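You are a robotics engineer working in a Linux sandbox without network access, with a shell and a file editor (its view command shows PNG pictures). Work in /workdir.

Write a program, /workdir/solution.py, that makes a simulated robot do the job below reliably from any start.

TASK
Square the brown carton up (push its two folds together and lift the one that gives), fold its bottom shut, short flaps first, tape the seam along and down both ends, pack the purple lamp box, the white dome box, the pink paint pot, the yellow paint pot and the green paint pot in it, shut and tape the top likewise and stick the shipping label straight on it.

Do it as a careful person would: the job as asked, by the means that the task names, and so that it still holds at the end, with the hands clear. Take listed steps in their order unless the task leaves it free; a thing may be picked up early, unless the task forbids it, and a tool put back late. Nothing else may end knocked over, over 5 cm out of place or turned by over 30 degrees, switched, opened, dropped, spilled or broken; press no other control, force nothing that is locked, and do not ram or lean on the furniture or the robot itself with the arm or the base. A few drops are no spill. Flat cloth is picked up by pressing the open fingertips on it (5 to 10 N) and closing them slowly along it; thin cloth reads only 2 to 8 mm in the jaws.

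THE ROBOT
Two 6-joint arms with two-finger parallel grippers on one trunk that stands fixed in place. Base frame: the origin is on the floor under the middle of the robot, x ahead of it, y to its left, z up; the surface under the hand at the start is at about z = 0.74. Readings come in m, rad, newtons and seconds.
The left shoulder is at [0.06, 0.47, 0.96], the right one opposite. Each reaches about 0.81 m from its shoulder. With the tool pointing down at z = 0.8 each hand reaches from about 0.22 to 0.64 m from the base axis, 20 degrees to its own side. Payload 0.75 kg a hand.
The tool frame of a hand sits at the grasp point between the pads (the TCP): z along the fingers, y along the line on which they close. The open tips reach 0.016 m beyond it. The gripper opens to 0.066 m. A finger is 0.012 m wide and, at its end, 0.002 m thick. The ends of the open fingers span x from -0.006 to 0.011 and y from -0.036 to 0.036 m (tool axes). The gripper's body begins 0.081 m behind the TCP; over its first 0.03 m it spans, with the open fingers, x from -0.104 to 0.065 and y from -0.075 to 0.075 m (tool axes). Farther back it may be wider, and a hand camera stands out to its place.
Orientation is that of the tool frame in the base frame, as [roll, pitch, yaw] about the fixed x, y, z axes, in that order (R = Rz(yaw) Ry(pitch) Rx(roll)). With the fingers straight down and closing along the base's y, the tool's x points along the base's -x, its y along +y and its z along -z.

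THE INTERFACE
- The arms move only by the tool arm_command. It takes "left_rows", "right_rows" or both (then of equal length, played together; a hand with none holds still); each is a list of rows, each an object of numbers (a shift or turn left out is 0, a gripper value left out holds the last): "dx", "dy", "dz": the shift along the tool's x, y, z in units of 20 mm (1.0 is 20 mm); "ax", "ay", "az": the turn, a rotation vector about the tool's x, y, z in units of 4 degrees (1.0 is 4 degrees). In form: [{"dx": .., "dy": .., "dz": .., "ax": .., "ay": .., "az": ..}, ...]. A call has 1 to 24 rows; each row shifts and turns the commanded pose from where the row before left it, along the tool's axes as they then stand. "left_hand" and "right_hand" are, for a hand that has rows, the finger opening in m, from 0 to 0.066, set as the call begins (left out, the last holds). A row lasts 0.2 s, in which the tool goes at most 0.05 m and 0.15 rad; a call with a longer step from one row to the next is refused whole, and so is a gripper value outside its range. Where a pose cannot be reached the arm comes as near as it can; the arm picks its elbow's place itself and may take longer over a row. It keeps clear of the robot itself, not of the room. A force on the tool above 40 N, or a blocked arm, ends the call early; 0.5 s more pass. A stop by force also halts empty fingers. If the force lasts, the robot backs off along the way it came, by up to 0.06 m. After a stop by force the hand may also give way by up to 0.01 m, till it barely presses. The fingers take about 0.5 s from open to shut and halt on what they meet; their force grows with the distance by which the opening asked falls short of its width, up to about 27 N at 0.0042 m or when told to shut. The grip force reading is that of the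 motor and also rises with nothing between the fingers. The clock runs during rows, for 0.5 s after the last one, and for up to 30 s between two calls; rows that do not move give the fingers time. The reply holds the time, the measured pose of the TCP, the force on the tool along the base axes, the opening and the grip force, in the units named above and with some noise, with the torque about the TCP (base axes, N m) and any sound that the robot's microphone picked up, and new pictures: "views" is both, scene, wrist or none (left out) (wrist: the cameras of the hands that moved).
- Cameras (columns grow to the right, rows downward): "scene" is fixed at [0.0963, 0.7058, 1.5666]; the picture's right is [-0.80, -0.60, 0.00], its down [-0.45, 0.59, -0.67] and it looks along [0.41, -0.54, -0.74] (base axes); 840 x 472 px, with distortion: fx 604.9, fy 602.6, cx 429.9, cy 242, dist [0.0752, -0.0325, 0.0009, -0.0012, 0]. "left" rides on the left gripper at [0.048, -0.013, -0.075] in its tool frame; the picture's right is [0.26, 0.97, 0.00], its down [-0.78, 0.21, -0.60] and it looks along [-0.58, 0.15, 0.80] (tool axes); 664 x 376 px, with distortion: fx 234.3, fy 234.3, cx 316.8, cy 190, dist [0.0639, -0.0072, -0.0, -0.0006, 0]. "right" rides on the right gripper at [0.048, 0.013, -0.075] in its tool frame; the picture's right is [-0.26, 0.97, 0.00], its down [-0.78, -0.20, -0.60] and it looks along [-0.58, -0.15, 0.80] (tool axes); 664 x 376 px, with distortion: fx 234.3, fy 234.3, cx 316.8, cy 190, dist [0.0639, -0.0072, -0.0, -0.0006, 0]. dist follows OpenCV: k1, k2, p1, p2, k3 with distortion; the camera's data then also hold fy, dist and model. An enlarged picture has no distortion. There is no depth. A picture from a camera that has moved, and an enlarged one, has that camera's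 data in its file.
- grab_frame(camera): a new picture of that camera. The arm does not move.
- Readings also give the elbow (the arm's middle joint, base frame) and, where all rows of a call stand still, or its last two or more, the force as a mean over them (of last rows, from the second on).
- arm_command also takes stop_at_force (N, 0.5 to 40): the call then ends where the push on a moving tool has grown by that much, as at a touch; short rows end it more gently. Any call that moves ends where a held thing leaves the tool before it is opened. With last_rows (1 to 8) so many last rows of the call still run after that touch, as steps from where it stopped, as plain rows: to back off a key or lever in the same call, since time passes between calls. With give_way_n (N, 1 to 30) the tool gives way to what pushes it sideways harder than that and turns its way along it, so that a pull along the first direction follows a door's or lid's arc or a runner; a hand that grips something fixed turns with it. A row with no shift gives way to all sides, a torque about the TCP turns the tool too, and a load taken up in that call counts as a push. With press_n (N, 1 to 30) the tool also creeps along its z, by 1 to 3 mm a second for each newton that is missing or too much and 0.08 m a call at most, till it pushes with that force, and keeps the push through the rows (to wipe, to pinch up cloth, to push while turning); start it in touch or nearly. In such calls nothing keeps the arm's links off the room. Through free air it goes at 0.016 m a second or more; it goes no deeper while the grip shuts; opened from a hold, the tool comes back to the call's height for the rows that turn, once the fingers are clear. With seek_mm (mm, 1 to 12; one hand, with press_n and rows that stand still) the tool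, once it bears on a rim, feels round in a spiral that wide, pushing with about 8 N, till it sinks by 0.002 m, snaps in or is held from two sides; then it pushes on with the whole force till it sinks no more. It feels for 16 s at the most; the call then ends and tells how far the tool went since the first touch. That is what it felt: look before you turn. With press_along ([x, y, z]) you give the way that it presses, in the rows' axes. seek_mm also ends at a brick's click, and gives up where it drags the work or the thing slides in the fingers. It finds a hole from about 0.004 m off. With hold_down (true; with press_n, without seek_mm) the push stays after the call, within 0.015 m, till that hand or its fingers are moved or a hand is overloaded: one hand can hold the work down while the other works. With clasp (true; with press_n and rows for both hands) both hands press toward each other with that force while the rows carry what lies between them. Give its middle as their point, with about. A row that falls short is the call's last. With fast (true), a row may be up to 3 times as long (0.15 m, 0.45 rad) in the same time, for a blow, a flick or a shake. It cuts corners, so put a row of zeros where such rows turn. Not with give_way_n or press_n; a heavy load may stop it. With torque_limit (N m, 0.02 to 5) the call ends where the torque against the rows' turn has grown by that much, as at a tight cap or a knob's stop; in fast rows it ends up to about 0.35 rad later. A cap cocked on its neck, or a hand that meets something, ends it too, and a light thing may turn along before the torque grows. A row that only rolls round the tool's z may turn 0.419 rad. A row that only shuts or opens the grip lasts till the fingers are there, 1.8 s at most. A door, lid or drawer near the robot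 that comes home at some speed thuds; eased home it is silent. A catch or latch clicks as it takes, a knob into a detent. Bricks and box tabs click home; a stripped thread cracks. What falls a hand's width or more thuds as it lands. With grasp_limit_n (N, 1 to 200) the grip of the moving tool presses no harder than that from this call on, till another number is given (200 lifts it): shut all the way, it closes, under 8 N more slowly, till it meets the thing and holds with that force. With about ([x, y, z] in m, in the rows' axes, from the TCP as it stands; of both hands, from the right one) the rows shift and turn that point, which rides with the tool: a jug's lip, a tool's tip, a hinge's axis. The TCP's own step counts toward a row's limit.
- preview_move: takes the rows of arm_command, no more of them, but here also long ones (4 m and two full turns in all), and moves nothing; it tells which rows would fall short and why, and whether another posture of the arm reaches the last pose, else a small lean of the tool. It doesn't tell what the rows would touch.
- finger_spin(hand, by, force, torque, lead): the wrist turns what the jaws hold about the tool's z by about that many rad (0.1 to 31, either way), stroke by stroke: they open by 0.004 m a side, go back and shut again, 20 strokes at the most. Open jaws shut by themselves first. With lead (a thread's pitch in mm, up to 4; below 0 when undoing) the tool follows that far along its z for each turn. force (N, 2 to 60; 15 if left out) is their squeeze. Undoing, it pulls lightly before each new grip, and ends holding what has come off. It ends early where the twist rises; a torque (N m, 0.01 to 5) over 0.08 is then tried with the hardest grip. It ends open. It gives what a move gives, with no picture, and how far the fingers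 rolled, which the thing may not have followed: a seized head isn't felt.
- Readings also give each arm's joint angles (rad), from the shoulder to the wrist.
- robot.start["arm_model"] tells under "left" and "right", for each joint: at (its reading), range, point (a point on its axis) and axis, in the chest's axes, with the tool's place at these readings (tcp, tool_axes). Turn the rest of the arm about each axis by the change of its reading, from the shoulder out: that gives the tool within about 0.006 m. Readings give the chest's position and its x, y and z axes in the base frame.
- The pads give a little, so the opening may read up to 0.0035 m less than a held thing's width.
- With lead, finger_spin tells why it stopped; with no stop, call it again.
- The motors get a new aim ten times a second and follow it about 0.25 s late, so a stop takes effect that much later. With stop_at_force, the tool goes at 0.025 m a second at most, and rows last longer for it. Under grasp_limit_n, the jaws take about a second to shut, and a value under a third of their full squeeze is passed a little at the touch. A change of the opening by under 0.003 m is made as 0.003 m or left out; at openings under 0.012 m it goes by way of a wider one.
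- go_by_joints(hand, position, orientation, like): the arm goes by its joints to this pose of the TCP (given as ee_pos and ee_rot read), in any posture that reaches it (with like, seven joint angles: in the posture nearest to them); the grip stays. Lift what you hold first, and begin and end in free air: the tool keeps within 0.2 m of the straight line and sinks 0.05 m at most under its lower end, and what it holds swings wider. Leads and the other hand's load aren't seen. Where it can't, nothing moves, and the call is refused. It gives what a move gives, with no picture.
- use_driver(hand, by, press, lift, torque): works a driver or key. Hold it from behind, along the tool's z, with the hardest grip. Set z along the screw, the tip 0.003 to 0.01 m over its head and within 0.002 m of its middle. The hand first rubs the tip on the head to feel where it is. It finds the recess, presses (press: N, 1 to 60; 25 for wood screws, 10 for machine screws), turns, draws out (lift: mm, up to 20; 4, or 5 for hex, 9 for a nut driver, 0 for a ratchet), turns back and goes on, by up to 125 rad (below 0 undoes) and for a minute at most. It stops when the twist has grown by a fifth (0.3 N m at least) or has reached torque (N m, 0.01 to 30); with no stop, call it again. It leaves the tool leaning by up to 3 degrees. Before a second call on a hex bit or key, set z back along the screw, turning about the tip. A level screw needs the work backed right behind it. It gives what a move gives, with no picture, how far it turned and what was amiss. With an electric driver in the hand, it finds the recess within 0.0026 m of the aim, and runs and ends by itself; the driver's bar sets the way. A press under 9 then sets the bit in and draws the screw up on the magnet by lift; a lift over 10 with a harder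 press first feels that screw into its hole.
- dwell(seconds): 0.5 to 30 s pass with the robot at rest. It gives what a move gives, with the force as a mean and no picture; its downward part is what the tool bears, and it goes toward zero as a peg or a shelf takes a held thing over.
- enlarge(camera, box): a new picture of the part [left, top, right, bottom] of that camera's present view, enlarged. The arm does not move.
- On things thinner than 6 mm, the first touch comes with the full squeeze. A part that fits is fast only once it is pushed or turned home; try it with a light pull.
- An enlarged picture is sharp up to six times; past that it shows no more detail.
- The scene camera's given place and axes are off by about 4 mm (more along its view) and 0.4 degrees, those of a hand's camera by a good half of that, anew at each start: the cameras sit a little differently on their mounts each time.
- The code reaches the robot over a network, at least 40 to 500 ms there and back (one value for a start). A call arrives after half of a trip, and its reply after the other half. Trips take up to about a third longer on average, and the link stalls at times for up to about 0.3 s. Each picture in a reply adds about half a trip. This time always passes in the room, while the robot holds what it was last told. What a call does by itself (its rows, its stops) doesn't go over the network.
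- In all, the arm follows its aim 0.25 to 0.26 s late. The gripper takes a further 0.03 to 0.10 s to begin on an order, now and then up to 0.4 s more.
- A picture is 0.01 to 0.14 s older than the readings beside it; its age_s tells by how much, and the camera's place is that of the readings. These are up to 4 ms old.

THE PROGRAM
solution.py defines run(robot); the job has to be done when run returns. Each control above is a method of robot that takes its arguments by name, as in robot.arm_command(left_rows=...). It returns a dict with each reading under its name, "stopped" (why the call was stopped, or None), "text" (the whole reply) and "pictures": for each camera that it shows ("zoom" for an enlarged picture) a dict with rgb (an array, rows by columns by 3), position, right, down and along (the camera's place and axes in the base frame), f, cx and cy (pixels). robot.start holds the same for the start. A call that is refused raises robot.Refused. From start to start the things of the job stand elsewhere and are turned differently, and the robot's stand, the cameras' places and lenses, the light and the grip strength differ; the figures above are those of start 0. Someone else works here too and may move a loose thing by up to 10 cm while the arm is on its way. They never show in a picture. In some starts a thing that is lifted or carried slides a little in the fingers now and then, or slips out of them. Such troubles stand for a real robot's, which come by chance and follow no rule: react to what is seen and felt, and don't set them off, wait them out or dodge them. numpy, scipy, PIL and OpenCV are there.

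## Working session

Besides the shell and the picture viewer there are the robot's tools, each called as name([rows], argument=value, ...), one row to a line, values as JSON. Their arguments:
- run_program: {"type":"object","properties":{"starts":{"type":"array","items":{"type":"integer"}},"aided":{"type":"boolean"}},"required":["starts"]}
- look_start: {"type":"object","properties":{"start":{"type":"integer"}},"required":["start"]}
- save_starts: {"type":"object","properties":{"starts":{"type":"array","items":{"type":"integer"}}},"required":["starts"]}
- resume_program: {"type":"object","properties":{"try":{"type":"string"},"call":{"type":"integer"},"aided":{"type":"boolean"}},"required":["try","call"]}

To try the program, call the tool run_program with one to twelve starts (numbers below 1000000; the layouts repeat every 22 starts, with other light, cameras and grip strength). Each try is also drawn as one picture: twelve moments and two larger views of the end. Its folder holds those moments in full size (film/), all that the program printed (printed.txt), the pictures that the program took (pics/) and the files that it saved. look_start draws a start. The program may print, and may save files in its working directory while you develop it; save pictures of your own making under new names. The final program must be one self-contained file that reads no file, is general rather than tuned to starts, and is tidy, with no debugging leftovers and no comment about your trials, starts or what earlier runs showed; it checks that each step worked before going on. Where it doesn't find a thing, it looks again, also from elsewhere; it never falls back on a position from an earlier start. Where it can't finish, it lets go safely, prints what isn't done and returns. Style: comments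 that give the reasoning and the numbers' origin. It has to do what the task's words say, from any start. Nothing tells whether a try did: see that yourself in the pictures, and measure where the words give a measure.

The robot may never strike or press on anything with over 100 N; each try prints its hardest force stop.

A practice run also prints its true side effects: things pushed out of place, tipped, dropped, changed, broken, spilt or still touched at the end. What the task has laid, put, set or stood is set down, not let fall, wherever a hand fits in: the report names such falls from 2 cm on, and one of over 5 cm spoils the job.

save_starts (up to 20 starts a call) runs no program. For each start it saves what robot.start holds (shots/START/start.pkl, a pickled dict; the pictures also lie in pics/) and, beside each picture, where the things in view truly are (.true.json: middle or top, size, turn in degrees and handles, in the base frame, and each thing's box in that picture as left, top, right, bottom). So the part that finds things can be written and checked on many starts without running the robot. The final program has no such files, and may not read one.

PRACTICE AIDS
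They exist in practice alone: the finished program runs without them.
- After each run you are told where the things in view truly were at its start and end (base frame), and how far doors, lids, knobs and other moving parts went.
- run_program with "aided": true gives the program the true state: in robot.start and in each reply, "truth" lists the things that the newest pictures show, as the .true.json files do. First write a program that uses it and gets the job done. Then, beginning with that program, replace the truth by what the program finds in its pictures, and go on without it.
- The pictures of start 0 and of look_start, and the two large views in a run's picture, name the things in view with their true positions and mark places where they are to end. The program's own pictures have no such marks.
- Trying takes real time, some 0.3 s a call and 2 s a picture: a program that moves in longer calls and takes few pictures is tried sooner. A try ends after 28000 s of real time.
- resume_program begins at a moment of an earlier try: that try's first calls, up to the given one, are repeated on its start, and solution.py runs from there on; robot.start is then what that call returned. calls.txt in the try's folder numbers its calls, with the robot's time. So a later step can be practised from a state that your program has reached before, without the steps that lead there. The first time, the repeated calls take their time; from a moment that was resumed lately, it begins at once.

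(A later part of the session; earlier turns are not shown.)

```bash
cd /workdir && cat src/l_tape.py
```

```text
# ------------------------------------------------------------------- taping

# Parts of the gun's outline that the right camera sees while holding it: the handle's end and sides and
# the hub's rim, each with the width over which it is sampled, and its weight.
HUB = circle(35, 9.3, 26, 35.5, np.arange(110, 251, 8))
GUN_MARKS = [(np.array([(-0.151, y, 0.016, -1, 0, 0, 0) for y in np.linspace(-0.024, -0.011, 6)]), 0.004, 1),
             (np.array([(x, y, 0.014, 0, k, 0, 0) for x in (-0.14, -0.12, -0.1) for y, k in ((-0.0285, -1), (-0.006, 1))]), 0.002, 0.5),
             (HUB, 0.0015, 1)]
START = (-0.158, -0.026, -157, 0, 0)


class Taping(Folding):

    def gun_on_deck(self, x, z, pitch):
        """The gun's pose with its roller's axis at x, z of the deck and its nose `pitch` degrees up."""
        R = turn(Y, pitch) @ np.c_[-X, Z, Y]
        return self.carton.deck * Pose(np.stack(np.broadcast_arrays(x, 0 * x, z), -1) - R @ ROLLER, R)

    def gun_track(self, stops, q):
        """Joint angles that lead the roller from stop to stop, and the push at each."""
        stops, track = np.array(stops, float), []
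        fine = np.concatenate([stops[:1]] + [
            np.linspace(a, b, int(np.max(np.abs(b - a)[:3] / (0.012, 0.012, 5))) + 2)[1:] for a, b in zip(stops, stops[1:])])
        for x, z, pitch in fine[:, :3]:
            q = self.right.solve(self.gun_on_deck(x, z, pitch) * self.gun_held.inv(), q)
            track.append(q)
        return np.array(track), fine[:, 3:] @ self.carton.deck.R.T[[0, 2]]

    def gun_sweep(self, stops, q):
        return self.sweep("right", self.gun_track(stops, q)[0][::-3], 0.022, placed(self.gun_held, GUN))

    def roll(self, stops, speed=0.03):
        """Lead the roller on through stops. Tells where it then is on the deck."""
        track, pushes = self.gun_track([self.stop] + stops, self.right.q)
        self.heard, self.stop = "", stops[-1]
        self.move(right=[self.right.pressing(q, push, self.gun_held(ROLLER)) for q, push in zip(track, pushes)][1:],
                  speed=speed, spin=15, hold=1)
        roll(self, np.round(self.stop, 3))
        return (self.carton.deck.inv() * self.at("right") * self.gun_held)(ROLLER)

    def see_gun(self):
        """Find how far the gun has drooped and slid in the jaws, by its red hub and the far end of its handle."""
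        self.holds("right", "gun")
        view, (droop, slide, aside) = self.look("right"), grid(np.arange(-8, 30), np.arange(-7, 8) * 0.002, np.arange(-2, 3) * 0.0015)
        image, poses = likeness(view, "gun"), GUN_GRIP.inv() * Pose(np.outer(slide, X)).turned(Y, droop, GUN_PINCH)
        seen = self.at("right") * poses * Pose(np.outer(aside, Y))
        fits = sum(weight * contrast(view, [image], outline, seen, width) for outline, width, weight in GUN_MARKS)
        best = fits.argmax()
        log("see gun", round(fits[best], 2), droop[best], slide[best], aside[best])
        if fits[best] > 0.45:
            self.gun_held = poses[best]
        self.right.load = placed(self.gun_held, GUN)
        self.held("right", "gun", "seen")

    def allow_for_droop(self, stops):
        """The hand makes up for a droop by leaning, short of straightening its wrist; 3 degrees may be left over."""
        seen = self.gun_held
        for spared in (0, 1.5, 3):
            self.gun_held = seen * Pose().turned(Y, -spared, GUN_PINCH)
            track = self.gun_track(stops, self.right.q)[0]
            log("droop", spared, np.abs(self.right.bend(track.T)).min(), np.abs(np.diff(track, axis=0)).max())
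            if np.abs(self.right.bend(track.T)).min() > 0.06 and np.abs(np.diff(track, axis=0)).max() < 0.9:
                return track
        raise Trouble("the gun hangs too low in the jaws")

    def take_gun(self):
        # The jaws turn the gun their way as they shut, which lets the wrist keep off its stop.
        arm, skew = self.right, np.arange(-15, 16, 3)
        grips = self.things["gun"] * Pose().turned(Z, skew, GUN_PINCH) * GUN_GRIP
        gaps = self.gaps("right", self.obstacles("right", ["gun"])[1:], 0.05)
        i, (above, on, _), cost = best_track(arm, stack([grips * Pose(-Z * 0.08), grips, grips.shifted(Z * 0.06)]),
                                             lambda q, k: crowding(gaps(q)), (skew / 12) ** 2, near=arm.q - [0, 0, 0, 0, 0, 2])
        log("gun", skew[i], cost, on)
        self.go("right", above, 0.05)
        take = self.see_thing("gun", "right") * grips[i]
        # The fingers come down well behind the roll, and from there its hub shows just how far to go on.
        back = self.things["gun"].R @ (-0.008 * X)
        self.move(right=[take.shifted(back) * Pose(-Z * 0.05), take.shifted(back)], speed=0.08)
        self.settle("right")
        view, shifts = self.look("right"), np.stack(grid(np.arange(-16, 17) * 0.0005, np.arange(-8, 9) * 0.001, [0]), -1)
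        fits = contrast(view, [likeness(view, "gun")], HUB, self.things["gun"] * Pose(shifts), 0.001)
        log("hub", fits.max(), shifts[fits.argmax()])
        if fits.max() < 0.25:
            raise Trouble("the gun was moved")
        take = take.shifted(self.things["gun"].R @ shifts[fits.argmax()])
        self.move(right=take, speed=0.03)
        self.settle("right")
        self.grip("right", 0.0)
        self.holds("right", "gun")
        self.held("right", "gun", "gripped")
        self.taken, self.gun_held = (self.things.pop("gun"), above, on), GUN_GRIP.inv()
        if not self.gun_home or (self.gun_home.gap(self.taken[0])[0] > 0.04 and "gun" not in self.fallen):
            self.gun_home, self.gun_posture = take * self.gun_held, on
        arm.carried, arm.load, arm.weight = "gun", placed(self.gun_held, GUN), (4.3, self.gun_held((0.015, -0.003, -0.002)))
        self.move(right=take.shifted(Z * 0.06), speed=0.05)

    def put_gun_back(self):
        arm = self.right
        self.go("right", arm.solve(self.gun_home.shifted(Z * 0.06) * self.gun_held.inv(), self.gun_posture))
        self.see_gun()
        grip = self.gun_home * self.gun_held.inv()
        self.move(right=grip.shifted(Z * 0.012), speed=0.08)
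        self.holds("right", "gun")
        arm.unload()
        self.things["gun"] = self.gun_home
        self.move(right=grip, speed=0.03)
        self.held("right", "gun", "down")
        self.grip("right", 0.05)
        self.move(right=grip * Pose(-Z * 0.07), speed=0.08)

    def start_strip(self):
        """Press the roller on the far wall till the tape is heard to run off. Tells the wall's place and the push."""
        self.settle("right")
        self.stop = START
        self.save("pre")
        for k, force in enumerate((5, 7, 9, 11)):
            x = self.roll([(-0.136, -0.026 + 0.002 * k + dz, -157, force, 0) for dz in (0, 0.004)])[0]
            if "rip" in self.heard:
                return np.clip(x, -0.142, -0.13), force
        self.roll([START])
        raise Trouble("the tape does not take")

    def cut_strip(self, x):
        """Tip the gun forward on the near wall till its blade is heard to part the tape."""
        for force in (3.5, 6):
            for pitch in (36, 44, 52, 58, 64):
                a = np.radians(pitch)
                self.roll([(x + max(0, 0.025 * np.sin(a) - 0.011 * np.cos(a) - 0.012), -0.044, -pitch, -force, 0)])
                if "snap" in self.heard:
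                    self.roll([(x + 0.035, -0.035, -pitch, 0, 0)])
                    return
            self.roll([(x, -0.044, -27, -6, 0)])
        raise Trouble("the tape was not cut")

    def lay_strip(self):
        """Lay one strip from down the far end, along the seam, to down the near end, and cut it."""
        middle = (-0.03, 0.012, -90, 0, 0)
        first = [START, (-0.136, -0.007, -157, 0, 0), (-0.124, 0.02, -130, 0, 0), (-0.105, 0.012, -105, 0, 0), middle]
        second = [middle, (0.03, 0.012, -78, 0, 0), (0.11, 0.012, -60, 0, 0), (0.13, 0.005, -45, 0, 0),
                  (0.136, -0.01, -27, 0, 0), (0.136, -0.044, -27, 0, 0), (0.15, -0.044, -60, 0, 0)]
        self.gun_held = GUN_GRIP.inv()
        q = min(postures("right", self.gun_on_deck(np.array(START[0]), *START[1:3]) * GUN_GRIP), key=lambda q: abs(q[3]))
        self.hold_down("left", [(x, 0, 0) for x in (0.05, 0.065, 0.08, 0.095)], OPEN, 18, self.gun_sweep(first, q), 0.075)
        self.note("hold")
        self.take_gun()
        self.go("right", self.gun_track([START], q)[0][0])
        self.see_gun()
        self.move(right=self.allow_for_droop(first + second)[0], speed=0.05)
        x, force = self.start_strip()
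        self.roll([(x, -0.007, -157, force, 0), (x, 0.008, -145, 5, 0)])
        self.roll([(x + 0.012, 0.021, -128, 0, 0), (x + 0.028, 0.019, -108, 0, 0)])
        z = np.clip(self.roll([(x + 0.034, 0.012, -98, 0, -7)])[2], 0.006, 0.018)
        self.roll([(-0.06, z, -90, 0, -7), (-0.03, z, -90, 0, -7)], 0.04)
        # The strip holds the flaps by now, so the left hand can step aside and only keep the carton from sliding.
        self.let_go("left")
        self.hold_down("left", [(x, y, 0) for x in (0.02, 0.05, 0.08) for y in (-0.052, -0.064)], 0.0, 16,
                       self.gun_sweep(second, self.right.q), 0.03, loose=False)
        self.note("hold2")
        self.save("hop")
        self.roll([(0.03, z, -78, 0, -7), (0.07, z, -72, 0, -7), (0.112, z, -64, 0, -7)], 0.04)
        self.roll([(0.125, z, -52, 0, 0), (0.143, 0.006, -38, 0, 0), (0.144, -0.010, -28, 0, 0)])
        x = np.clip(self.roll([(0.136, -0.010, -27, -6, 0)])[0], 0.13, 0.142)
        self.roll([(x, -0.044, -27, -6, 0)])
        self.cut_strip(x)
        self.move(right=self.right.aim.shifted(Z * 0.07), speed=0.08)
        self.let_go("left")
        self.park("left")
        self.put_gun_back()

    def tape(self):
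        flaps = [(wall, self.carton.end_up) for wall in LONG_WALLS]
        try:
            self.lay_strip()
        except Trouble:
            self.carton = self.carton.folded(dict.fromkeys(flaps, 53))
            raise
        self.carton = self.carton.folded(dict.fromkeys(flaps, 80))            # to be seen
        self.park("right")
        self.see_carton()
        if min(self.long_flaps()) < 72:
            raise Trouble("the tape does not hold the flaps")
        self.carton = self.carton.folded(dict.fromkeys(flaps, 90))
        self.carton.opened = SQUARE
```

```bash
cd /workdir && cat src/a_core.py src/b_rig.py
```

```text
from contextlib import suppress

import cv2
import numpy as np
from scipy.ndimage import gaussian_filter, map_coordinates
from scipy.optimize import least_squares
from scipy.spatial.distance import cdist
from scipy.spatial.transform import Rotation

X, Y, Z = np.eye(3)
TABLE = 0.74                      # height of the table top, from the job's description
HANDS = ("left", "right")
OTHER = {"left": "right", "right": "left"}


class Trouble(Exception):
    """A step did not work."""


class NoWay(Trouble):
    """The robot refused what was planned for it."""


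# ---------------------------------------------------------------- geometry

def vec(*v):
    return np.array(v, float)


def unit(v):
    v = np.asarray(v, float)
    return v / np.linalg.norm(v)


def turn(axis, degrees):
    x, y, z = unit(axis)
    K, a = np.array([[0, -z, y], [z, 0, -x], [-y, x, 0]]), np.radians(degrees)[..., None, None]
    return np.eye(3) + np.sin(a) * K + (1 - np.cos(a)) * K @ K


def apply(R, v):
    return (R @ np.asarray(v, float)[..., None])[..., 0]


def grid(*ranges):
    """All combinations of the values, one flat array to each range."""
    return [values.ravel() for values in np.meshgrid(*ranges, indexing="ij")]


def rotvec(R):
    return Rotation.from_matrix(R).as_rotvec()


def from_rotvec(v):
    return Rotation.from_rotvec(v).as_matrix()


def rot_about(i, j, a):
    """The turn of axis i toward axis j by a (rad), for one angle or an array of them."""
    R = np.zeros(np.shape(a) + (3, 3))
    R[..., 3 - i - j, 3 - i - j] = 1
    R[..., i, i] = R[..., j, j] = np.cos(a)
    R[..., j, i] = np.sin(a)
    R[..., i, j] = -R[..., j, i]
    return R


def rot_z(a):
    return rot_about(0, 1, a)


def rot_y(a):
    return rot_about(2, 0, a)


def axes_zy(z, y):
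    """Tool axes with the fingers along z, closing as nearly along y as that allows."""
    z = unit(z)
    y = unit(np.asarray(y, float) - z * np.dot(y, z))
    return np.c_[np.cross(y, z), y, z]


def axes_zx(z, x):
    z = unit(z)
    x = unit(np.asarray(x, float) - z * np.dot(x, z))
    return np.c_[x, np.cross(z, x), z]


class Pose:
    """A rigid frame, or an array of them. pose * other chains frames; pose(points) maps points out of it."""

    def __init__(self, p=(0, 0, 0), R=None):
        self.p = np.array(p, float)
        self.R = np.eye(3) if R is None else np.array(R, float)
        if self.p.shape != self.R.shape[:-1]:
            shape = np.broadcast_shapes(self.p.shape, self.R.shape[:-1])
            self.p, self.R = np.broadcast_to(self.p, shape), np.broadcast_to(self.R, shape + (3,))

    def __mul__(self, other):
        return Pose(self(other.p), self.R @ other.R)

    def __call__(self, points):
        return apply(self.R, points) + self.p

    def __getitem__(self, index):
        return Pose(self.p[index], self.R[index])

    def inv(self):
        back = np.swapaxes(self.R, -1, -2)
        return Pose(-apply(back, self.p), back)

    def shifted(self, d):
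        return Pose(self.p + np.asarray(d, float), self.R)

    def turned(self, axis, degrees, about=None):
        Q = turn(axis, degrees)
        c = self.p if about is None else np.asarray(about, float)
        return Pose(c + apply(Q, self.p - c), Q @ self.R)

    def toward(self, other, t):
        return Pose(self.p + (other.p - self.p) * t,
                    self.R @ from_rotvec(rotvec(self.R.T @ other.R) * t))

    def gap(self, other):
        """Distance (m) and angle (degrees) to another pose."""
        return (np.linalg.norm(other.p - self.p),
                np.degrees(np.linalg.norm(rotvec(self.R.T @ other.R))))


def stack(poses):
    """Poses, or arrays of them, side by side along a new last index."""
    return Pose(np.stack(np.broadcast_arrays(*[pose.p for pose in poses]), -2),
                np.stack(np.broadcast_arrays(*[pose.R for pose in poses]), -3))


# -------------------------------------------------------------- kinematics
# Link lengths and joint ranges are those of robot.start["arm_model"] with all joints at zero.
# The third of its seven joints is fixed, so six are kept here.

READ_SHOULDER = {"left": vec(0.06, 0.47, 0.96), "right": vec(0.06, -0.47, 0.96)}
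SHOULDER = dict(READ_SHOULDER)            # where the shoulders truly are, once the arms are calibrated
SENSE = {"left": -1, "right": 1}          # the left arm's waist and rolls count the other way
UPPER_ARM, FOREARM, WRIST_TO_TCP = vec(0.0595, 0, 0.3), 0.3, 0.1998
JOINT_MIN = vec(-3.054, -1.815, 0.035, -3.054, -1.833, -3.054)
JOINT_MAX = vec(3.054, 1.222, 3.107, 3.054, 2.199, 3.054)


def links(hand, q):
    """Origins and axes of upper arm, forearm, wrist and tool, for one set of angles or many."""
    s, q = SENSE[hand], np.asarray(q, float)
    upper = rot_z(s * q[..., 0]) @ rot_y(q[..., 1])
    elbow = SHOULDER[hand] + upper @ UPPER_ARM
    fore = upper @ rot_y(q[..., 2])
    wrist = elbow + fore[..., 2] * FOREARM
    rolled = fore @ rot_z(s * q[..., 3])
    R = rolled @ rot_y(q[..., 4]) @ rot_z(s * q[..., 5])
    origins = np.stack([SHOULDER[hand] + 0 * elbow, elbow, wrist, wrist + R[..., 2] * WRIST_TO_TCP], -2)
    return origins, np.stack([upper, fore, rolled, R], -3)


def chain(hand, q):
    """The tool's pose, the joints' axes and a point on each."""
    s, (origins, (upper, fore, rolled, R)) = SENSE[hand], links(hand, q)
    axes = np.array([s * Z, upper[:, 1], upper[:, 1], s * fore[:, 2], rolled[:, 1], s * R[:, 2]])
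    return Pose(origins[3], R), axes, origins[[0, 0, 1, 2, 2, 2]]


def forward(hand, q):
    origins, axes = links(hand, q)
    return Pose(origins[..., 3, :], axes[..., 3, :, :])


def as_read(hand, q):
    """The tool's pose as the robot reckons it from these readings."""
    return forward(hand, q).shifted(READ_SHOULDER[hand] - SHOULDER[hand])


def inverse(hand, p, R):
    """The two elbow-up joint sets (wrist bent one way or the other) for poses; NaN if too far."""
    s = SENSE[hand]
    w = p - R[..., 2] * WRIST_TO_TCP - SHOULDER[hand]
    upper, kink = np.linalg.norm(UPPER_ARM), np.arctan2(UPPER_ARM[0], UPPER_ARM[2])
    c = ((w * w).sum(-1) - upper ** 2 - FOREARM ** 2) / (2 * upper * FOREARM)
    bend, waist = np.arccos(np.where(np.abs(c) <= 1, c, np.nan)), np.arctan2(w[..., 1], w[..., 0])
    lean = (np.arctan2(np.hypot(w[..., 0], w[..., 1]), w[..., 2])
            - np.arctan2(FOREARM * np.sin(bend), upper + FOREARM * np.cos(bend)))
    M = np.swapaxes(rot_z(waist) @ rot_y(lean + bend), -1, -2) @ R
    return np.array([np.stack([s * waist, lean - kink, bend + kink, s * np.arctan2(k * M[..., 1, 2], k * M[..., 0, 2]),
                               k * np.arccos(np.clip(M[..., 2, 2], -1, 1)),
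                               s * np.arctan2(k * M[..., 2, 1], -k * M[..., 2, 0])], -1) for k in (1, -1)])


def postures(hand, pose):
    return [q for q in inverse(hand, pose.p, pose.R) if np.isfinite(q).all()]


def nearest_posture(hand, pose, q):
    found = postures(hand, pose)
    return min(found, key=lambda other: np.abs(other - q).sum()) if found else None


def force_torque(hand, q, force, point):
    """The torque on each joint of a force that acts at a point given in the tool's frame."""
    pose, axes, points = chain(hand, q)
    return (axes * np.cross(pose(point) - points, force)).sum(1)


def gravity_torque(hand, q):
    """Weight's torque on each joint, with rough link masses for an arm of this size."""
    pose, axes, points = chain(hand, q)
    shoulder, elbow, wrist = points[1], points[2], points[3]
    masses = ((1, 0.79, shoulder + (elbow - shoulder) * 0.68), (2, 0.73, elbow + (wrist - elbow) * 0.62),
              (4, 0.67, wrist + pose.R[:, 2] * 0.082))
    torque = np.zeros(6)
    for last, mass, at in masses:
        arm = np.cross(at - points[:last + 1], -9.81 * mass * Z)
        torque[:last + 1] += (axes[:last + 1] * arm).sum(1)
    return torque


# ----------------------------------------------------------------- cameras

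class View:
    """A picture with the place and lens of its camera."""

    def __init__(self, picture):
        self.rgb = np.asarray(picture["rgb"])
        self.given = Pose(picture["position"], Rotation.from_matrix(
            np.c_[picture["right"], picture["down"], picture["along"]]).as_matrix())
        self.pose = self.given
        self.focal = vec(picture["f"], picture.get("fy", picture["f"]))
        self.centre = vec(picture["cx"], picture["cy"])
        self.dist = np.array(picture.get("dist", np.zeros(5)), float)
        self.size = vec(self.rgb.shape[1], self.rgb.shape[0])

    def project(self, points, pose=None):
        """Pixels of points; those behind the camera or far outside its field land off the picture."""
        pose = pose or self.pose
        v = (np.atleast_2d(points) - pose.p) @ pose.R
        depth = np.maximum(v[:, 2], 1e-6)
        x, y = np.clip(v[:, 0] / depth, -2, 2), np.clip(v[:, 1] / depth, -2, 2)
        k1, k2, p1, p2, k3 = self.dist
        r2 = np.minimum(x * x + y * y, 4.0)
        g = 1 + r2 * (k1 + r2 * (k2 + r2 * k3))
        uv = np.c_[x * g + 2 * p1 * x * y + p2 * (r2 + 2 * x * x),
                   y * g + p1 * (r2 + 2 * y * y) + 2 * p2 * x * y] * self.focal + self.centre
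        uv[v[:, 2] < 0.005] = -1000
        return uv

    def rays(self, pixels):
        K = np.array([[self.focal[0], 0, self.centre[0]], [0, self.focal[1], self.centre[1]], [0, 0, 1]])
        flat = cv2.undistortPoints(np.asarray(pixels, float).reshape(-1, 1, 2), K, self.dist).reshape(-1, 2)
        d = np.c_[flat, np.ones(len(flat))] @ self.pose.R.T
        return d / np.linalg.norm(d, axis=1, keepdims=True)

    def at_height(self, pixels, z):
        d = self.rays(pixels)
        return self.pose.p + d * ((z - self.pose.p[2]) / d[:, 2])[:, None]

    def inside(self, uv, border=0):
        return ((uv >= border) & (uv <= self.size - 1 - border)).all(-1)

    def sample(self, image, uv):
        return map_coordinates(image, [uv[..., 1], uv[..., 0]], order=1, cval=np.nan)

    def plan(self, image, z, x_range, y_range, cell):
        """The image laid out on the level plane z: rows run along x, columns along y."""
        xs, ys = np.arange(*x_range, cell), np.arange(*y_range, cell)
        uv = self.project(np.stack(grid(xs, ys, [z]), -1)).reshape(len(xs), len(ys), 2).astype(np.float32)
        return cv2.remap(image, uv[..., 0], uv[..., 1], cv2.INTER_LINEAR), self.inside(uv)


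# ------------------------------------------------------------------ motion

# A moving joint trails its aim by its friction, and sags under its load; both were measured from
# the readings of slow moves (degrees, and degrees per N m of weight's torque).
FRICTION = np.radians(vec(0.20, 0.65, 0.35, 0.20, 0.27, 0.20))
FRICTION_BY_LOAD = np.radians(vec(0, 0.075, 0.03, 0, 0, 0))
SAG = np.radians(vec(0, 0.21, 0.07, 0.3, 0.3, 0))
GIVE = np.radians(vec(0.3, 0.21, 0.09, 0.3, 0.3, 4.5))       # how far a joint yields to 1 N m from outside
OPEN = 0.066
TIP = vec(0.0045, 0, 0.016)       # midway between the fingertips, in the tool's frame
DOWN = axes_zy(-Z, Y)


class Arm:
    """One arm. Poses and joint angles here are the true ones: the readings plus `offset`."""

    def __init__(self, hand):
        self.hand = hand
        self.offset = np.zeros(6)     # true joint angles less their readings
        self.mount = Pose()           # the hand camera's true place, in its given frame
        self.q = None                 # joint angles last aimed at
        self.drive = np.zeros(6)      # which way each joint was last driven, from -1 to 1
        self.trim = np.zeros(6)       # further lead, learnt from the readings while settling
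        self.sent = None              # the pose that the robot holds as its command
        self.width = OPEN
        self.unload()

    def unload(self):
        self.carried = None           # the name of what it carries
        self.load = []                # the boxes of that, in the tool's frame
        self.weight = (0.0, TIP)      # its weight (N), and where that acts

    @property
    def aim(self):
        return forward(self.hand, self.q)

    def slack(self, q):
        """How far (rad) the joints are from their stops; a straight elbow counts as a stop."""
        read = q - self.offset
        return min(np.min(read - JOINT_MIN), np.min(JOINT_MAX - read), read[2] - 0.25)

    def bend(self, q):
        return q[4] - self.offset[4]

    def solve(self, pose, near=None):
        q = nearest_posture(self.hand, pose, self.q if near is None else near)
        if q is None or self.slack(q) < 0.02:
            raise Trouble(f"the {self.hand} hand cannot reach {np.round(pose.p, 3)}")
        return q

    def pressing(self, q, force, point=TIP):
        """The angles to aim at so that, held at q by what it touches, the tool exerts this force."""
        return q + GIVE * force_torque(self.hand, q, force, point)

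    def command(self, q):
        """The pose to command so that the arm comes to the joint angles q."""
        # A joint's lead swings over within a tenth of a degree of travel the other way.
        self.drive = np.clip(self.drive + (q - self.q) / np.radians(0.1), -1, 1)
        self.q = q
        own, carried = gravity_torque(self.hand, q), force_torque(self.hand, q, -Z * self.weight[0], self.weight[1])
        lead = self.drive * (FRICTION + FRICTION_BY_LOAD * np.abs(own + carried)) - SAG * own - GIVE * carried + self.trim
        read = np.clip(q - self.offset + lead, JOINT_MIN + 0.005, JOINT_MAX - 0.005)
        read[2] = max(read[2], 0.21)
        return as_read(self.hand, read)

    def row(self, q):
        """The row of arm_command that leads on to q (its units are 20 mm and 4 degrees)."""
        target = self.command(q)
        # A swing of the lead can overrun a row's limit (50 mm, 8.6 degrees); the next row makes it up.
        excess = max(np.array(self.sent.gap(target)) / (0.049, 8.4))
        if excess > 1:
            target = self.sent.toward(target, 1 / excess)
        step, self.sent = self.sent.inv() * target, target
        values = np.r_[step.p / 0.02, np.degrees(rotvec(step.R)) / 4]
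        return dict(zip(("dx", "dy", "dz", "ax", "ay", "az"), map(float, values)))


class Rig:
    """Both arms and the cameras, with the errors of their readings taken out."""

    def __init__(self, robot):
        self.robot = robot
        self.arms = {hand: Arm(hand) for hand in HANDS}
        self.left, self.right = self.arms["left"], self.arms["right"]
        self.scene = View(robot.start["pictures"]["scene"])
        self.scene_fix = Pose()       # the scene camera's true place, in its given frame
        self.reply = robot.start
        self.heard = ""               # the sounds since this was last emptied
        for arm in self.arms.values():
            arm.q = self.joints(arm.hand)
            arm.width = self.reply[arm.hand + "_width"]

    def call(self, name, **arguments):
        try:
            reply = getattr(self.robot, name)(**arguments)
        except self.robot.Refused as refusal:
            raise NoWay(f"the robot refused a call ({refusal})") from None
        if "left_ee_pos" in reply:
            self.reply = reply
        self.heard += "".join(line for line in reply.get("text", "").splitlines() if line.startswith("heard"))
        return reply

    def read_joints(self, hand):
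        return np.array(self.reply[hand + "_joint angles"], float)[[0, 1, 3, 4, 5, 6]]

    def joints(self, hand):
        return self.read_joints(hand) + self.arms[hand].offset

    def at(self, hand):
        """Where the tool truly is."""
        return forward(hand, self.joints(hand))

    def opening(self, hand):
        return self.reply[hand + "_width"]

    def jump(self, hand, q):
        """Go by joints. This also makes the robot's command known exactly, which rows never do."""
        arm = self.arms[hand]
        before, target = arm.q, arm.command(q)
        try:
            reply = self.call("go_by_joints", hand=hand, position=target.p.tolist(), like=np.insert(q - arm.offset, 2, 0.0).tolist(),
                              orientation=Rotation.from_matrix(target.R).as_euler("xyz").tolist())
        except NoWay:
            arm.q = before
            raise
        arm.sent = target
        return reply

    def play(self, tracks, widths=None, **arguments):
        """Run lists of joint angles, one entry to a row of 0.2 s, for one hand or both."""
        for hand, track in tracks.items():
            arm = self.arms[hand]
            arguments[hand + "_rows"] = [arm.row(q) for q in track]
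            if widths and widths.get(hand) is not None:
                arm.width = arguments[hand + "_hand"] = float(widths[hand])
        reply = self.call("arm_command", **arguments)
        if reply["stopped"] or "out of reach" in reply["text"]:
            self.after_stop(tracks, reply)
        return reply

    def after_stop(self, hands, reply):
        for hand in hands:
            arm = self.arms[hand]
            arm.q, arm.trim = self.joints(hand), np.zeros(6)
            self.jump(hand, arm.q)
        raise Trouble(f"a move was stopped ({reply['stopped'] or 'out of reach'})")

    def travel(self, hand, way, **options):
        """Go through postures by the joints. Rows cannot pass a straight wrist, so go_by_joints does that part."""
        arm = self.arms[hand]
        for q in way:
            if arm.bend(arm.q) * arm.bend(q) > 0:
                self.move(**{hand: q}, **options)
            else:
                self.jump(hand, q)

    def move(self, left=None, right=None, speed=0.15, spin=35, hold=0, widths=None, by_joints=False, **options):
        """Take the hands through poses, in step with each other, easing in and out.

        speed is in m/s and spin in degrees/s. Between poses the tool goes straight, or with
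        by_joints the joints do; then joint angles may be given in place of poses."""
        ways = {hand: way if isinstance(way, list) else [way]
                for hand, way in zip(HANDS, (left, right)) if way is not None}
        legs = max([len(way) for way in ways.values()], default=1)
        for hand in widths or {}:
            ways.setdefault(hand, [self.arms[hand].q])
        fine = {hand: self.trace(hand, way + way[-1:] * (legs - len(way)), by_joints) for hand, way in ways.items()}
        # The time for each fine step is set by whichever hand, or joint, needs longest for it.
        steps = np.full(len(next(iter(fine.values()))) - 1, 1e-6)
        for hand, track in fine.items():
            poses = [forward(hand, q) for q in track]
            gaps = np.array([a.gap(b) for a, b in zip(poses, poses[1:])])
            swing = np.degrees(np.abs(np.diff(track, axis=0)).max(1))
            steps = np.max([steps, gaps[:, 0] / speed, gaps[:, 1] / spin, swing / (1.5 * spin)], axis=0)
        clock = np.r_[0, np.cumsum(steps)]
        # An abrupt start or stop makes the soft joints overshoot, and a load slip. The arms stop after each call.
        ramp = 1 + int(max(self.arms[hand].weight[0] for hand in ways))
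        calls = int(np.ceil(clock[-1] / 0.2 / (22 - ramp)))
        rising = np.arange(1, np.ceil(clock[-1] / 0.2 / calls) + ramp + 1) / (ramp + 1)
        pace = np.minimum(1, np.minimum(rising, rising[::-1]))
        for k in range(calls):
            last = k == calls - 1
            times = (k + np.r_[np.cumsum(pace) / pace.sum(), np.ones(hold * last)]) / calls * clock[-1]
            reply = self.play({hand: np.array([np.interp(times, clock, joint) for joint in track.T]).T for hand, track in fine.items()},
                              widths, **(options if last else {}))
        return reply

    def trace(self, hand, way, by_joints, pieces=16):
        """Joint angles in fine steps along a way, from the present aim on."""
        arm = self.arms[hand]
        track = [arm.q]
        for goal in way:
            begin = track[-1]
            shares = np.arange(1, pieces + 1) / pieces
            if by_joints or not isinstance(goal, Pose):
                end = arm.solve(goal, begin) if isinstance(goal, Pose) else goal
                track += [begin + (end - begin) * t for t in shares]
                continue
            for t in shares:
                track.append(arm.solve(forward(hand, begin).toward(goal, t), track[-1]))
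                if np.abs(track[-1] - track[-2]).max() > 1.2:
                    raise Trouble(f"the {hand} wrist would have to flip on its way")
        return np.array(track)

    def grip(self, hand, width, **options):
        self.play({hand: [self.arms[hand].q] * 3}, {hand: width}, **options)
        return self.opening(hand)

    def look(self, camera, around=None):
        """A new picture; with points `around`, the scene camera's is enlarged to just hold them."""
        if around is None:
            return self.view(camera, self.call("grab_frame", camera=camera)["pictures"][camera])
        uv = self.scene.project(around, self.scene.given * self.scene_fix)
        box = np.r_[np.maximum(uv.min(0), 0), np.minimum(uv.max(0), self.scene.size - 1)]
        return self.view(camera, self.call("enlarge", camera=camera, box=[int(v) for v in box])["pictures"]["zoom"])

    def view(self, camera, picture):
        """A picture just taken, with the true place of its camera and the arms as they stand in it."""
        view = View(picture)
        view.camera, view.read = camera, {hand: self.read_joints(hand) for hand in HANDS}
        view.opening = {hand: self.opening(hand) for hand in HANDS}
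        if camera != "scene":
            view.given = as_read(camera, view.read[camera]).inv() * view.given
        self.place(view)
        return view

    def place(self, view):
        arm = self.arms.get(view.camera)
        view.pose = forward(arm.hand, view.read[arm.hand] + arm.offset) * view.given * arm.mount if arm else view.given * self.scene_fix
```

```bash
cd /workdir && cat src/c_carton.py src/e_plan.py
```

```text
# ------------------------------------------------------- the carton's shape
# Measured on enlarged pictures of the flat carton. Its frame sits in the middle of the inner face
# of the "front" wall, the long one that lies on the table at first: x runs along that wall to the
# left, y across the tube to the "back" wall, z from the bottom flaps to the top flaps.

LONG, WIDE, BOARD = 0.24, 0.17, 0.004
HALF_LONG_WALL, HALF_SHORT_WALL, FLAP, SLOT = 0.051, 0.047, 0.085, 0.003
DECK, STANDING = HALF_LONG_WALL + BOARD / 2, HALF_LONG_WALL + FLAP     # from the middle to a shut end, an open end
FLAT = 2.0                        # degrees that the flat carton stands open
SQUARE = 88.0                     # and that the squared one does; the play of its flaps leaves it a little short
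WALLS = ("front", "left", "back", "right")
LONG_WALLS, SHORT_WALLS = WALLS[::2], WALLS[1::2]
LYING = np.c_[Y, Z, X]            # the frame's axes as the carton lies at first, turned straight


class Slab:
    """A box: its frame and half sizes."""

    def __init__(self, pose, half, name=""):
        self.pose, self.half, self.name = pose, np.array(half, float), name

    def corners(self):
        return self.pose(np.array([[i, j, k] for i in (-1, 1) for j in (-1, 1) for k in (-1, 1)]) * self.half)

    def crossed(self, eye, points, grow=0.0):
        """Whether the sight lines from the eye to the points pass through the box."""
        o = (eye - self.pose.p) @ self.pose.R
        d = (points - eye) @ self.pose.R
        d = np.where(np.abs(d) < 1e-9, 1e-9, d)
        a, b = (-self.half - grow - o) / d, (self.half + grow - o) / d
        enter, leave = np.minimum(a, b).max(1), np.maximum(a, b).min(1)
        return (enter < leave) & (enter < 1) & (leave > 0)

    def distance(self, points):
        return np.linalg.norm(np.maximum(np.abs((points - self.pose.p) @ self.pose.R) - self.half, 0), axis=1)


class Carton:
    """The carton's place, how far it stands open, and how far each flap is folded in (degrees)."""

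    def __init__(self, pose, opened=FLAT, flaps=None):
        self.pose, self.opened = pose, opened
        self.flaps = {(wall, end): 0.0 for wall in WALLS for end in (-1, 1)}
        self.flaps.update(flaps or {})

    def wall(self, name):
        """A wall's frame (x along it, y inward, z up the tube), half length and half height."""
        a = np.radians(self.opened)
        side = vec(-np.cos(a), np.sin(a), 0)
        start, along, length = {
            "front": (-X * LONG / 2, X, LONG), "left": (X * LONG / 2, side, WIDE),
            "back": (X * LONG / 2 + side * WIDE, -X, LONG), "right": (-X * LONG / 2 + side * WIDE, -side, WIDE)}[name]
        inward = np.cross(Z, along)
        frame = Pose(start + along * length / 2 - inward * BOARD / 2, np.c_[along, inward, Z])
        return self.pose * frame, length / 2, HALF_LONG_WALL if length == LONG else HALF_SHORT_WALL

    def flap(self, name, end):
        """A flap's frame on its crease (z out along the flap, y inward) and half its length."""
        frame, half, height = self.wall(name)
        tilt = turn(X, -self.flaps[name, end])
        return frame * Pose(Z * end * height, tilt if end > 0 else turn(Y, 180) @ tilt), half - SLOT

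    def folded(self, flaps):
        return Carton(self.pose, self.opened, {**self.flaps, **flaps})

    @property
    def middle(self):
        """The carton's axes at the middle of the tube."""
        return self.pose * Pose(turn(Z, -self.opened) @ -X * WIDE / 2)

    @property
    def stands(self):
        return abs(self.pose.R[2, 2]) > 0.7

    @property
    def shut(self):
        """Whether the bottom is taped, which also holds the tube square. Only taped flaps are at just 90 degrees."""
        return self.flaps["front", -1] == 90

    @property
    def end_up(self):
        return 1 if self.pose.R[2, 2] > 0 else -1

    @property
    def deck(self):
        """The middle of the upper end's outside once it is shut: x along the seam, z up."""
        return self.middle * Pose(R=turn(X, 90 - 90 * self.end_up)) * Pose(Z * DECK)

    def slabs(self):
        found = []
        for name in WALLS:
            frame, half, height = self.wall(name)
            found.append(Slab(frame, (half, BOARD / 2, height), (name, 0)))
            for end in (-1, 1):
                frame, half = self.flap(name, end)
                found.append(Slab(frame * Pose(Z * FLAP / 2), (half, BOARD / 2, FLAP / 2), (name, end)))
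        return found


def flat_carton(x, y, yaw):
    """The flat carton with the middle of its outline at x, y."""
    R = rot_z(yaw) @ LYING
    return Carton(Pose(vec(x, y, TABLE + BOARD) + R[:, 0] * WIDE / 2, R))


def upright_carton(x, y, yaw, end_up):
    """The squared carton on its open top flaps (end_up -1), or on its shut bottom (end_up 1)."""
    middle = Pose((x, y, TABLE + (DECK if end_up > 0 else STANDING)), rot_z(yaw) @ turn(X, 90 - 90 * end_up))
    shut = {(wall, -1): 90.0 for wall in WALLS} if end_up > 0 else {}
    return Carton(middle * Pose(turn(Z, -SQUARE) @ X * WIDE / 2), SQUARE, shut)


# ------------------------------------------------------------------ colours

def brownness(rgb):
    """Near 1 on card in any light, near 0 or below on the grey table and the black robot."""
    c = np.asarray(rgb, np.float32)
    r, g, b = c[..., 0], c[..., 1], c[..., 2]
    # Card reads about (170, 130, 85): half its red is missing in blue, and green lies midway.
    tint = (r - b) / (r + 20)
    return tint / 0.42


def card_mask(rgb):
    c = np.asarray(rgb, np.float32)
    r, g, b = c[..., 0], c[..., 1], c[..., 2]
    share = (g - b) / np.maximum(r - b, 1)
    return (brownness(rgb) > 0.5) & (share > 0.3) & (share < 0.8) & (r > 45)


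# --------------------------------------------------------------- clearance
# The robot keeps clear of nothing in the room, so every motion is first tried on a model in which
# the arms and the things are sets of boxes.

def block(x, y, z, pose=Pose(), name=""):
    """A box from its ranges, in mm, along the axes of a frame."""
    ranges = np.array([x, y, z]) / 1000
    return Slab(pose * Pose(ranges.mean(1)), (ranges[:, 1] - ranges[:, 0]) / 2, name)


# Measured on pictures of the arms. The links are numbered as links() returns them.
BODY = [(0, block((-35, 35), (-50, 50), (0, 300))), (0, block((-25, 90), (-50, 50), (265, 335))),
        (1, block((-28, 28), (-50, 50), (-30, 60))), (1, block((-22, 22), (-24, 24), (60, 200))),
        (2, block((-30, 30), (-42, 42), (-110, 25))),
        (3, block((-42, 42), (-42, 42), (-232, -145))), (3, block((-38, 27), (-38, 38), (-145, -100))),
        (3, block((-19, 21), (-77, 77), (-105, -72))),           # the fingers' rail
        (3, block((-112, -60), (-27, 27), (-142, -93))), (3, block((-62, -35), (-18, 18), (-150, -110))),
        (3, block((20, 63), (-26, 26), (-95, -68)))]             # the two cameras and their stalk
# A finger in slices from its tip back: the range along the tool's x, the thickness, the range along z.
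FINGER = [((-2, 11), 3, (11, 16)), ((-4, 12), 6, (3, 11)), ((-8, 15), 10, (-7, 3)), ((-12, 18), 14, (-18, -7)),
          ((-16, 21), 19, (-30, -18)), ((-21, 25), 25, (-45, -30)), ((-27, 29), 33, (-72, -45))]
ROOM = [block((190, 1200), (-900, 900), (600, 740), name="table"),
        block((-300, 195), (-700, 700), (600, 832), name="platform")]


class Shape:
    """Boxes through the moments of a motion: centres and axes by moment and box, and half sizes."""

    def __init__(self, p, R, half):
        self.p, self.R, self.half = p, R, half

    @staticmethod
    def of(*moments):
        return Shape(np.array([[s.pose.p for s in slabs] for slabs in moments]),
                     np.array([[s.pose.R for s in slabs] for slabs in moments]),
                     np.array([s.half for s in moments[0]]))

    @staticmethod
    def arm(hand, q, opening, load=(), tips=0):
        """An arm with what it carries, less the first `tips` slices of its fingers."""
        parts = BODY + [(3, slab) for slab in load]
        for x, thick, z in FINGER[tips:]:
            parts += [(3, block(x, sorted((k * opening * 500, k * (opening * 500 + thick))), z)) for k in (-1, 1)]
        origins, axes = links(hand, np.atleast_2d(q))
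        link, local = [i for i, _ in parts], Shape.of([slab for _, slab in parts])
        axes = axes[:, link]
        return Shape(origins[:, link] + (axes @ local.p[0, :, :, None])[..., 0], axes @ local.R, local.half)

    def only(self, boxes):
        return Shape(self.p[:, boxes], self.R[:, boxes], self.half[boxes])

    def during(self, moments):
        return Shape(self.p[moments], self.R[moments], self.half) if len(self.p) > 1 else self

    def gaps(self, other, most=0.05):
        """For each moment the least gap to another shape: below zero where they overlap."""
        count, batch = max(len(self.p), len(other.p)), 1 + 100000 // (len(self.half) * len(other.half))
        if count > batch:             # in batches, to spare memory
            return np.concatenate([self.during(slice(i, i + batch)).gaps(other.during(slice(i, i + batch)), most)
                                   for i in range(0, count, batch)])
        pa, Ra, pb, Rb = (np.broadcast_to(v, (count,) + v.shape[1:]) for v in (self.p, self.R, other.p, other.R))
        # Only pairs whose one box comes near the ball round the other are worked out in full.
        local = pa[:, None] @ Rb - (pb[:, :, None] @ Rb)
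        outside = np.maximum(np.abs(local) - other.half[:, None], 0)
        k, j, i = np.nonzero((outside * outside).sum(-1) < (most + np.linalg.norm(self.half, axis=1)) ** 2)
        a, b = self.half[i], other.half[j]
        M = np.swapaxes(Ra[k, i], 1, 2) @ Rb[k, j]
        t = ((pb[k, j] - pa[k, i])[:, None] @ Ra[k, i])[:, 0]
        A, u, v = np.abs(M), [1, 2, 0], [2, 0, 1]
        # Two boxes are apart by the widest gap along a face's normal or across two edges.
        faces = np.maximum(np.abs(t) - a - (A @ b[..., None])[..., 0],
                           np.abs(t[:, None] @ M)[:, 0] - b - (a[:, None] @ A)[:, 0])
        edges = (np.abs(t[:, v, None] * M[:, u] - t[:, u, None] * M[:, v])
                 - a[:, u, None] * A[:, v] - a[:, v, None] * A[:, u]
                 - b[:, None, u] * A[:, :, v] - b[:, None, v] * A[:, :, u] - 1e-5) / np.sqrt(np.maximum(1 - M * M, 1e-9))
        least = np.full(count, most)
        np.minimum.at(least, k, np.maximum(faces.max(1), edges.max((1, 2))))
        return least


def self_gaps(shape):
    """Gaps between a hand (past its wrist) and its own upper arm."""
    return shape.only(slice(7, None)).gaps(shape.only(slice(0, 3)))


def between(a, b, step=0.04):
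    """Joint angles from a to b, close enough that no part of the arm moves more than about 2 cm."""
    count = int(np.abs((b - a) * [1, 1, 0.8, 0.45, 0.45, 0.3]).max() / step) + 2
    return np.linspace(a, b, count)


def strain(arm, q):
    """A cost for postures near the joints' stops, near full stretch or with the wrist straight."""
    read = q - arm.offset
    room = np.min([(read - JOINT_MIN).min(-1), (JOINT_MAX - read).min(-1),
                   0.5 * (read[..., 2] - 0.25), np.abs(read[..., 4]) + 0.05], axis=0)
    return np.where(room > 0.1, 3 * np.maximum(1 - room / 0.45, 0) ** 2, np.inf)


def crowding(gap, least=0.004, ample=0.022):
    """A cost for coming close to things."""
    return np.where(gap > least, 8 * np.maximum(1 - (gap - least) / (ample - least), 0) ** 2, np.inf)


def all_tracks(arm, poses, cost, price=0.0, near=None):
    """For each run of poses (by candidate and step) its joint track and its cost.

    cost(q, step) prices postures; a run costs its own price and that of its dearest step."""
    q = inverse(arm.hand, poses.p, poses.R)
    count, q = q.shape[1], q.reshape(-1, *q.shape[2:])
    total = strain(arm, q).max(1) + np.resize(price, len(q))
    total[np.abs(np.diff(q, axis=1)).max((1, 2), initial=0) > 0.9] = np.inf
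    if near is not None:
        total += 0.1 * np.nan_to_num(np.linalg.norm(q[:, 0] - near, axis=1))
    crowded = np.zeros(len(q))
    for step in range(q.shape[1]):
        alive = np.nonzero(np.isfinite(total + crowded))[0]
        if len(alive):
            crowded[alive] = np.maximum(crowded[alive], cost(q[alive, step], step))
    # Each run was tried with the wrist bent either way.
    better = np.argmin((total + crowded).reshape(2, count), 0) * count + np.arange(count)
    return q[better], (total + crowded)[better]


def best_track(arm, poses, cost, price=0.0, near=None):
    """The index, joint track and cost of the cheapest of these runs."""
    tracks, costs = all_tracks(arm, poses, cost, price, near)
    best = np.argmin(costs)
    if not np.isfinite(costs[best]):
        raise Trouble(f"the {arm.hand} hand finds no room")
    return best, tracks[best], costs[best]


def best_chain(arm, stages, keep=2500):
    """The cheapest smooth track that takes one of the poses of each stage, and its dearest step.

    A stage is an array of poses, their prices and a function that prices postures."""
    layers = []
    for poses, price, cost in stages:
        q = inverse(arm.hand, poses.p, poses.R).reshape(-1, 6)
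        own = strain(arm, q) + np.resize(price, len(q))
        alive = np.isfinite(own)
        q, own = q[alive], own[alive] + (cost(q[alive]) if alive.any() else 0)
        kept = np.argsort(own)[:min(keep, np.isfinite(own).sum())]
        if len(kept) == 0:
            raise Trouble(f"the {arm.hand} hand finds no room")
        q, own, total, source = q[kept], own[kept], own[kept], None
        if layers:
            leap = cdist(q, layers[-1][0], "sqeuclidean")
            ways = layers[-1][2] + np.where((leap < 0.8) & (np.outer(q[:, 4], layers[-1][0][:, 4]) > 0), 6 * leap, np.inf)
            total, source = own + ways.min(1), ways.argmin(1)
        layers.append((q, own, total, source))
    best, track, dearest = np.argmin(layers[-1][2]), [], 0
    if not np.isfinite(layers[-1][2][best]):
        raise Trouble(f"the {arm.hand} hand finds no smooth way")
    for q, own, _, source in layers[::-1]:
        track.insert(0, q[best])
        dearest, best = max(dearest, own[best]), None if source is None else source[best]
    return np.array(track), dearest


RANDOM = np.random.default_rng(0)


def route(arm, goal, gaps, plain=True):
    """Joint angles to go by on a clear way to the goal; gaps(q) tells the clearance of postures."""
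    start = arm.q
    ends, bends = gaps(np.array([start, goal])), np.sign([arm.bend(start), arm.bend(goal)])

    def completed(stops):
        """Where the wrist has to pass straight, it does so in a leg of its own."""
        way = []
        for a, b in zip([start] + stops, stops + [goal]):
            if arm.bend(a) * arm.bend(b) < 0:
                straight = a + (b - a) * arm.bend(a) / (a[4] - b[4])
                way += [straight + np.eye(6)[4] * 0.25 * np.sign(arm.bend(end)) for end in (a, b)]
            way.append(b)
        return way

    def shortfall(way):
        """How far the way comes within 25 mm of things; near its ends it may be as close as they are."""
        q = np.concatenate([between(a, b) for a, b in zip([start] + way, way)])
        far, clear = [np.abs(q - end).max(1) for end in (start, goal)], gaps(q)
        wanted, least = (np.minimum(most, np.min([gap - 0.002 + slope * d for gap, d in zip(ends, far)], axis=0))
                         for most, slope in ((0.025, 0.06), (0.008, 0.01)))
        return np.max(wanted - clear) + 0.015 * np.any(clear < least - 0.001)

    def usable(q):
        return arm.slack(q) > 0.1 and (bends * arm.bend(q)).max() > 0.3

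    def above(q):
        """No further stop, or one straight above this end of the way."""
        raised = [nearest_posture(arm.hand, forward(arm.hand, q).shifted(Z * up), q) for up in (0.05, 0.1, 0.16)]
        return [[]] + [[up] for up in raised if up is not None and usable(up) and np.abs(up - q).max() < 0.9]

    def detours(spread):
        for shares in [[0.5], [0.15, 0.85]] * 50:
            head, tail = stops[RANDOM.integers(len(stops))]
            a, b = (head or [start])[0], (tail or [goal])[0]
            # Ways round things mostly lead over them, with the upper arm leaning back.
            shift = (RANDOM.normal(size=6) * [0.6, 0.5, 0.6, 0.8, 0.8, 0.5] - [0, 0.5, 0.3, 0, 0, 0]) * spread
            vias = [a + (b - a) * t + shift + RANDOM.normal(size=6) * 0.25 * spread for t in shares]
            if all(map(usable, vias)) and gaps(np.array(vias)).min() > 0.03:
                yield head + vias + tail

    best, stops = (np.inf, None), [(head, tail) for head in above(start) for tail in above(goal)]
    for spread in (0, 0.1, 0.25, 0.4, 0.6, 0.8, 1.0, 0.5, 0.7)[not plain:]:
        if best[0] <= 0 or (best[0] < 0.008 and spread > 0.5):
            break
        ways = map(completed, detours(spread) if spread else [head + tail for head, tail in stops])
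        for way in sorted(ways, key=lambda way: np.linalg.norm(np.diff([start] + way, axis=0), axis=1).sum())[:25]:
            best = min(best, (shortfall(way), way), key=lambda tried: tried[0])
            if best[0] <= 0:
                break
    if best[0] > 0.015:
        raise Trouble(f"no clear way was found for the {arm.hand} arm")
    log("route", round(best[0], 3), len(best[1])) if best[0] > 0.004 else None
    return best[1]
```

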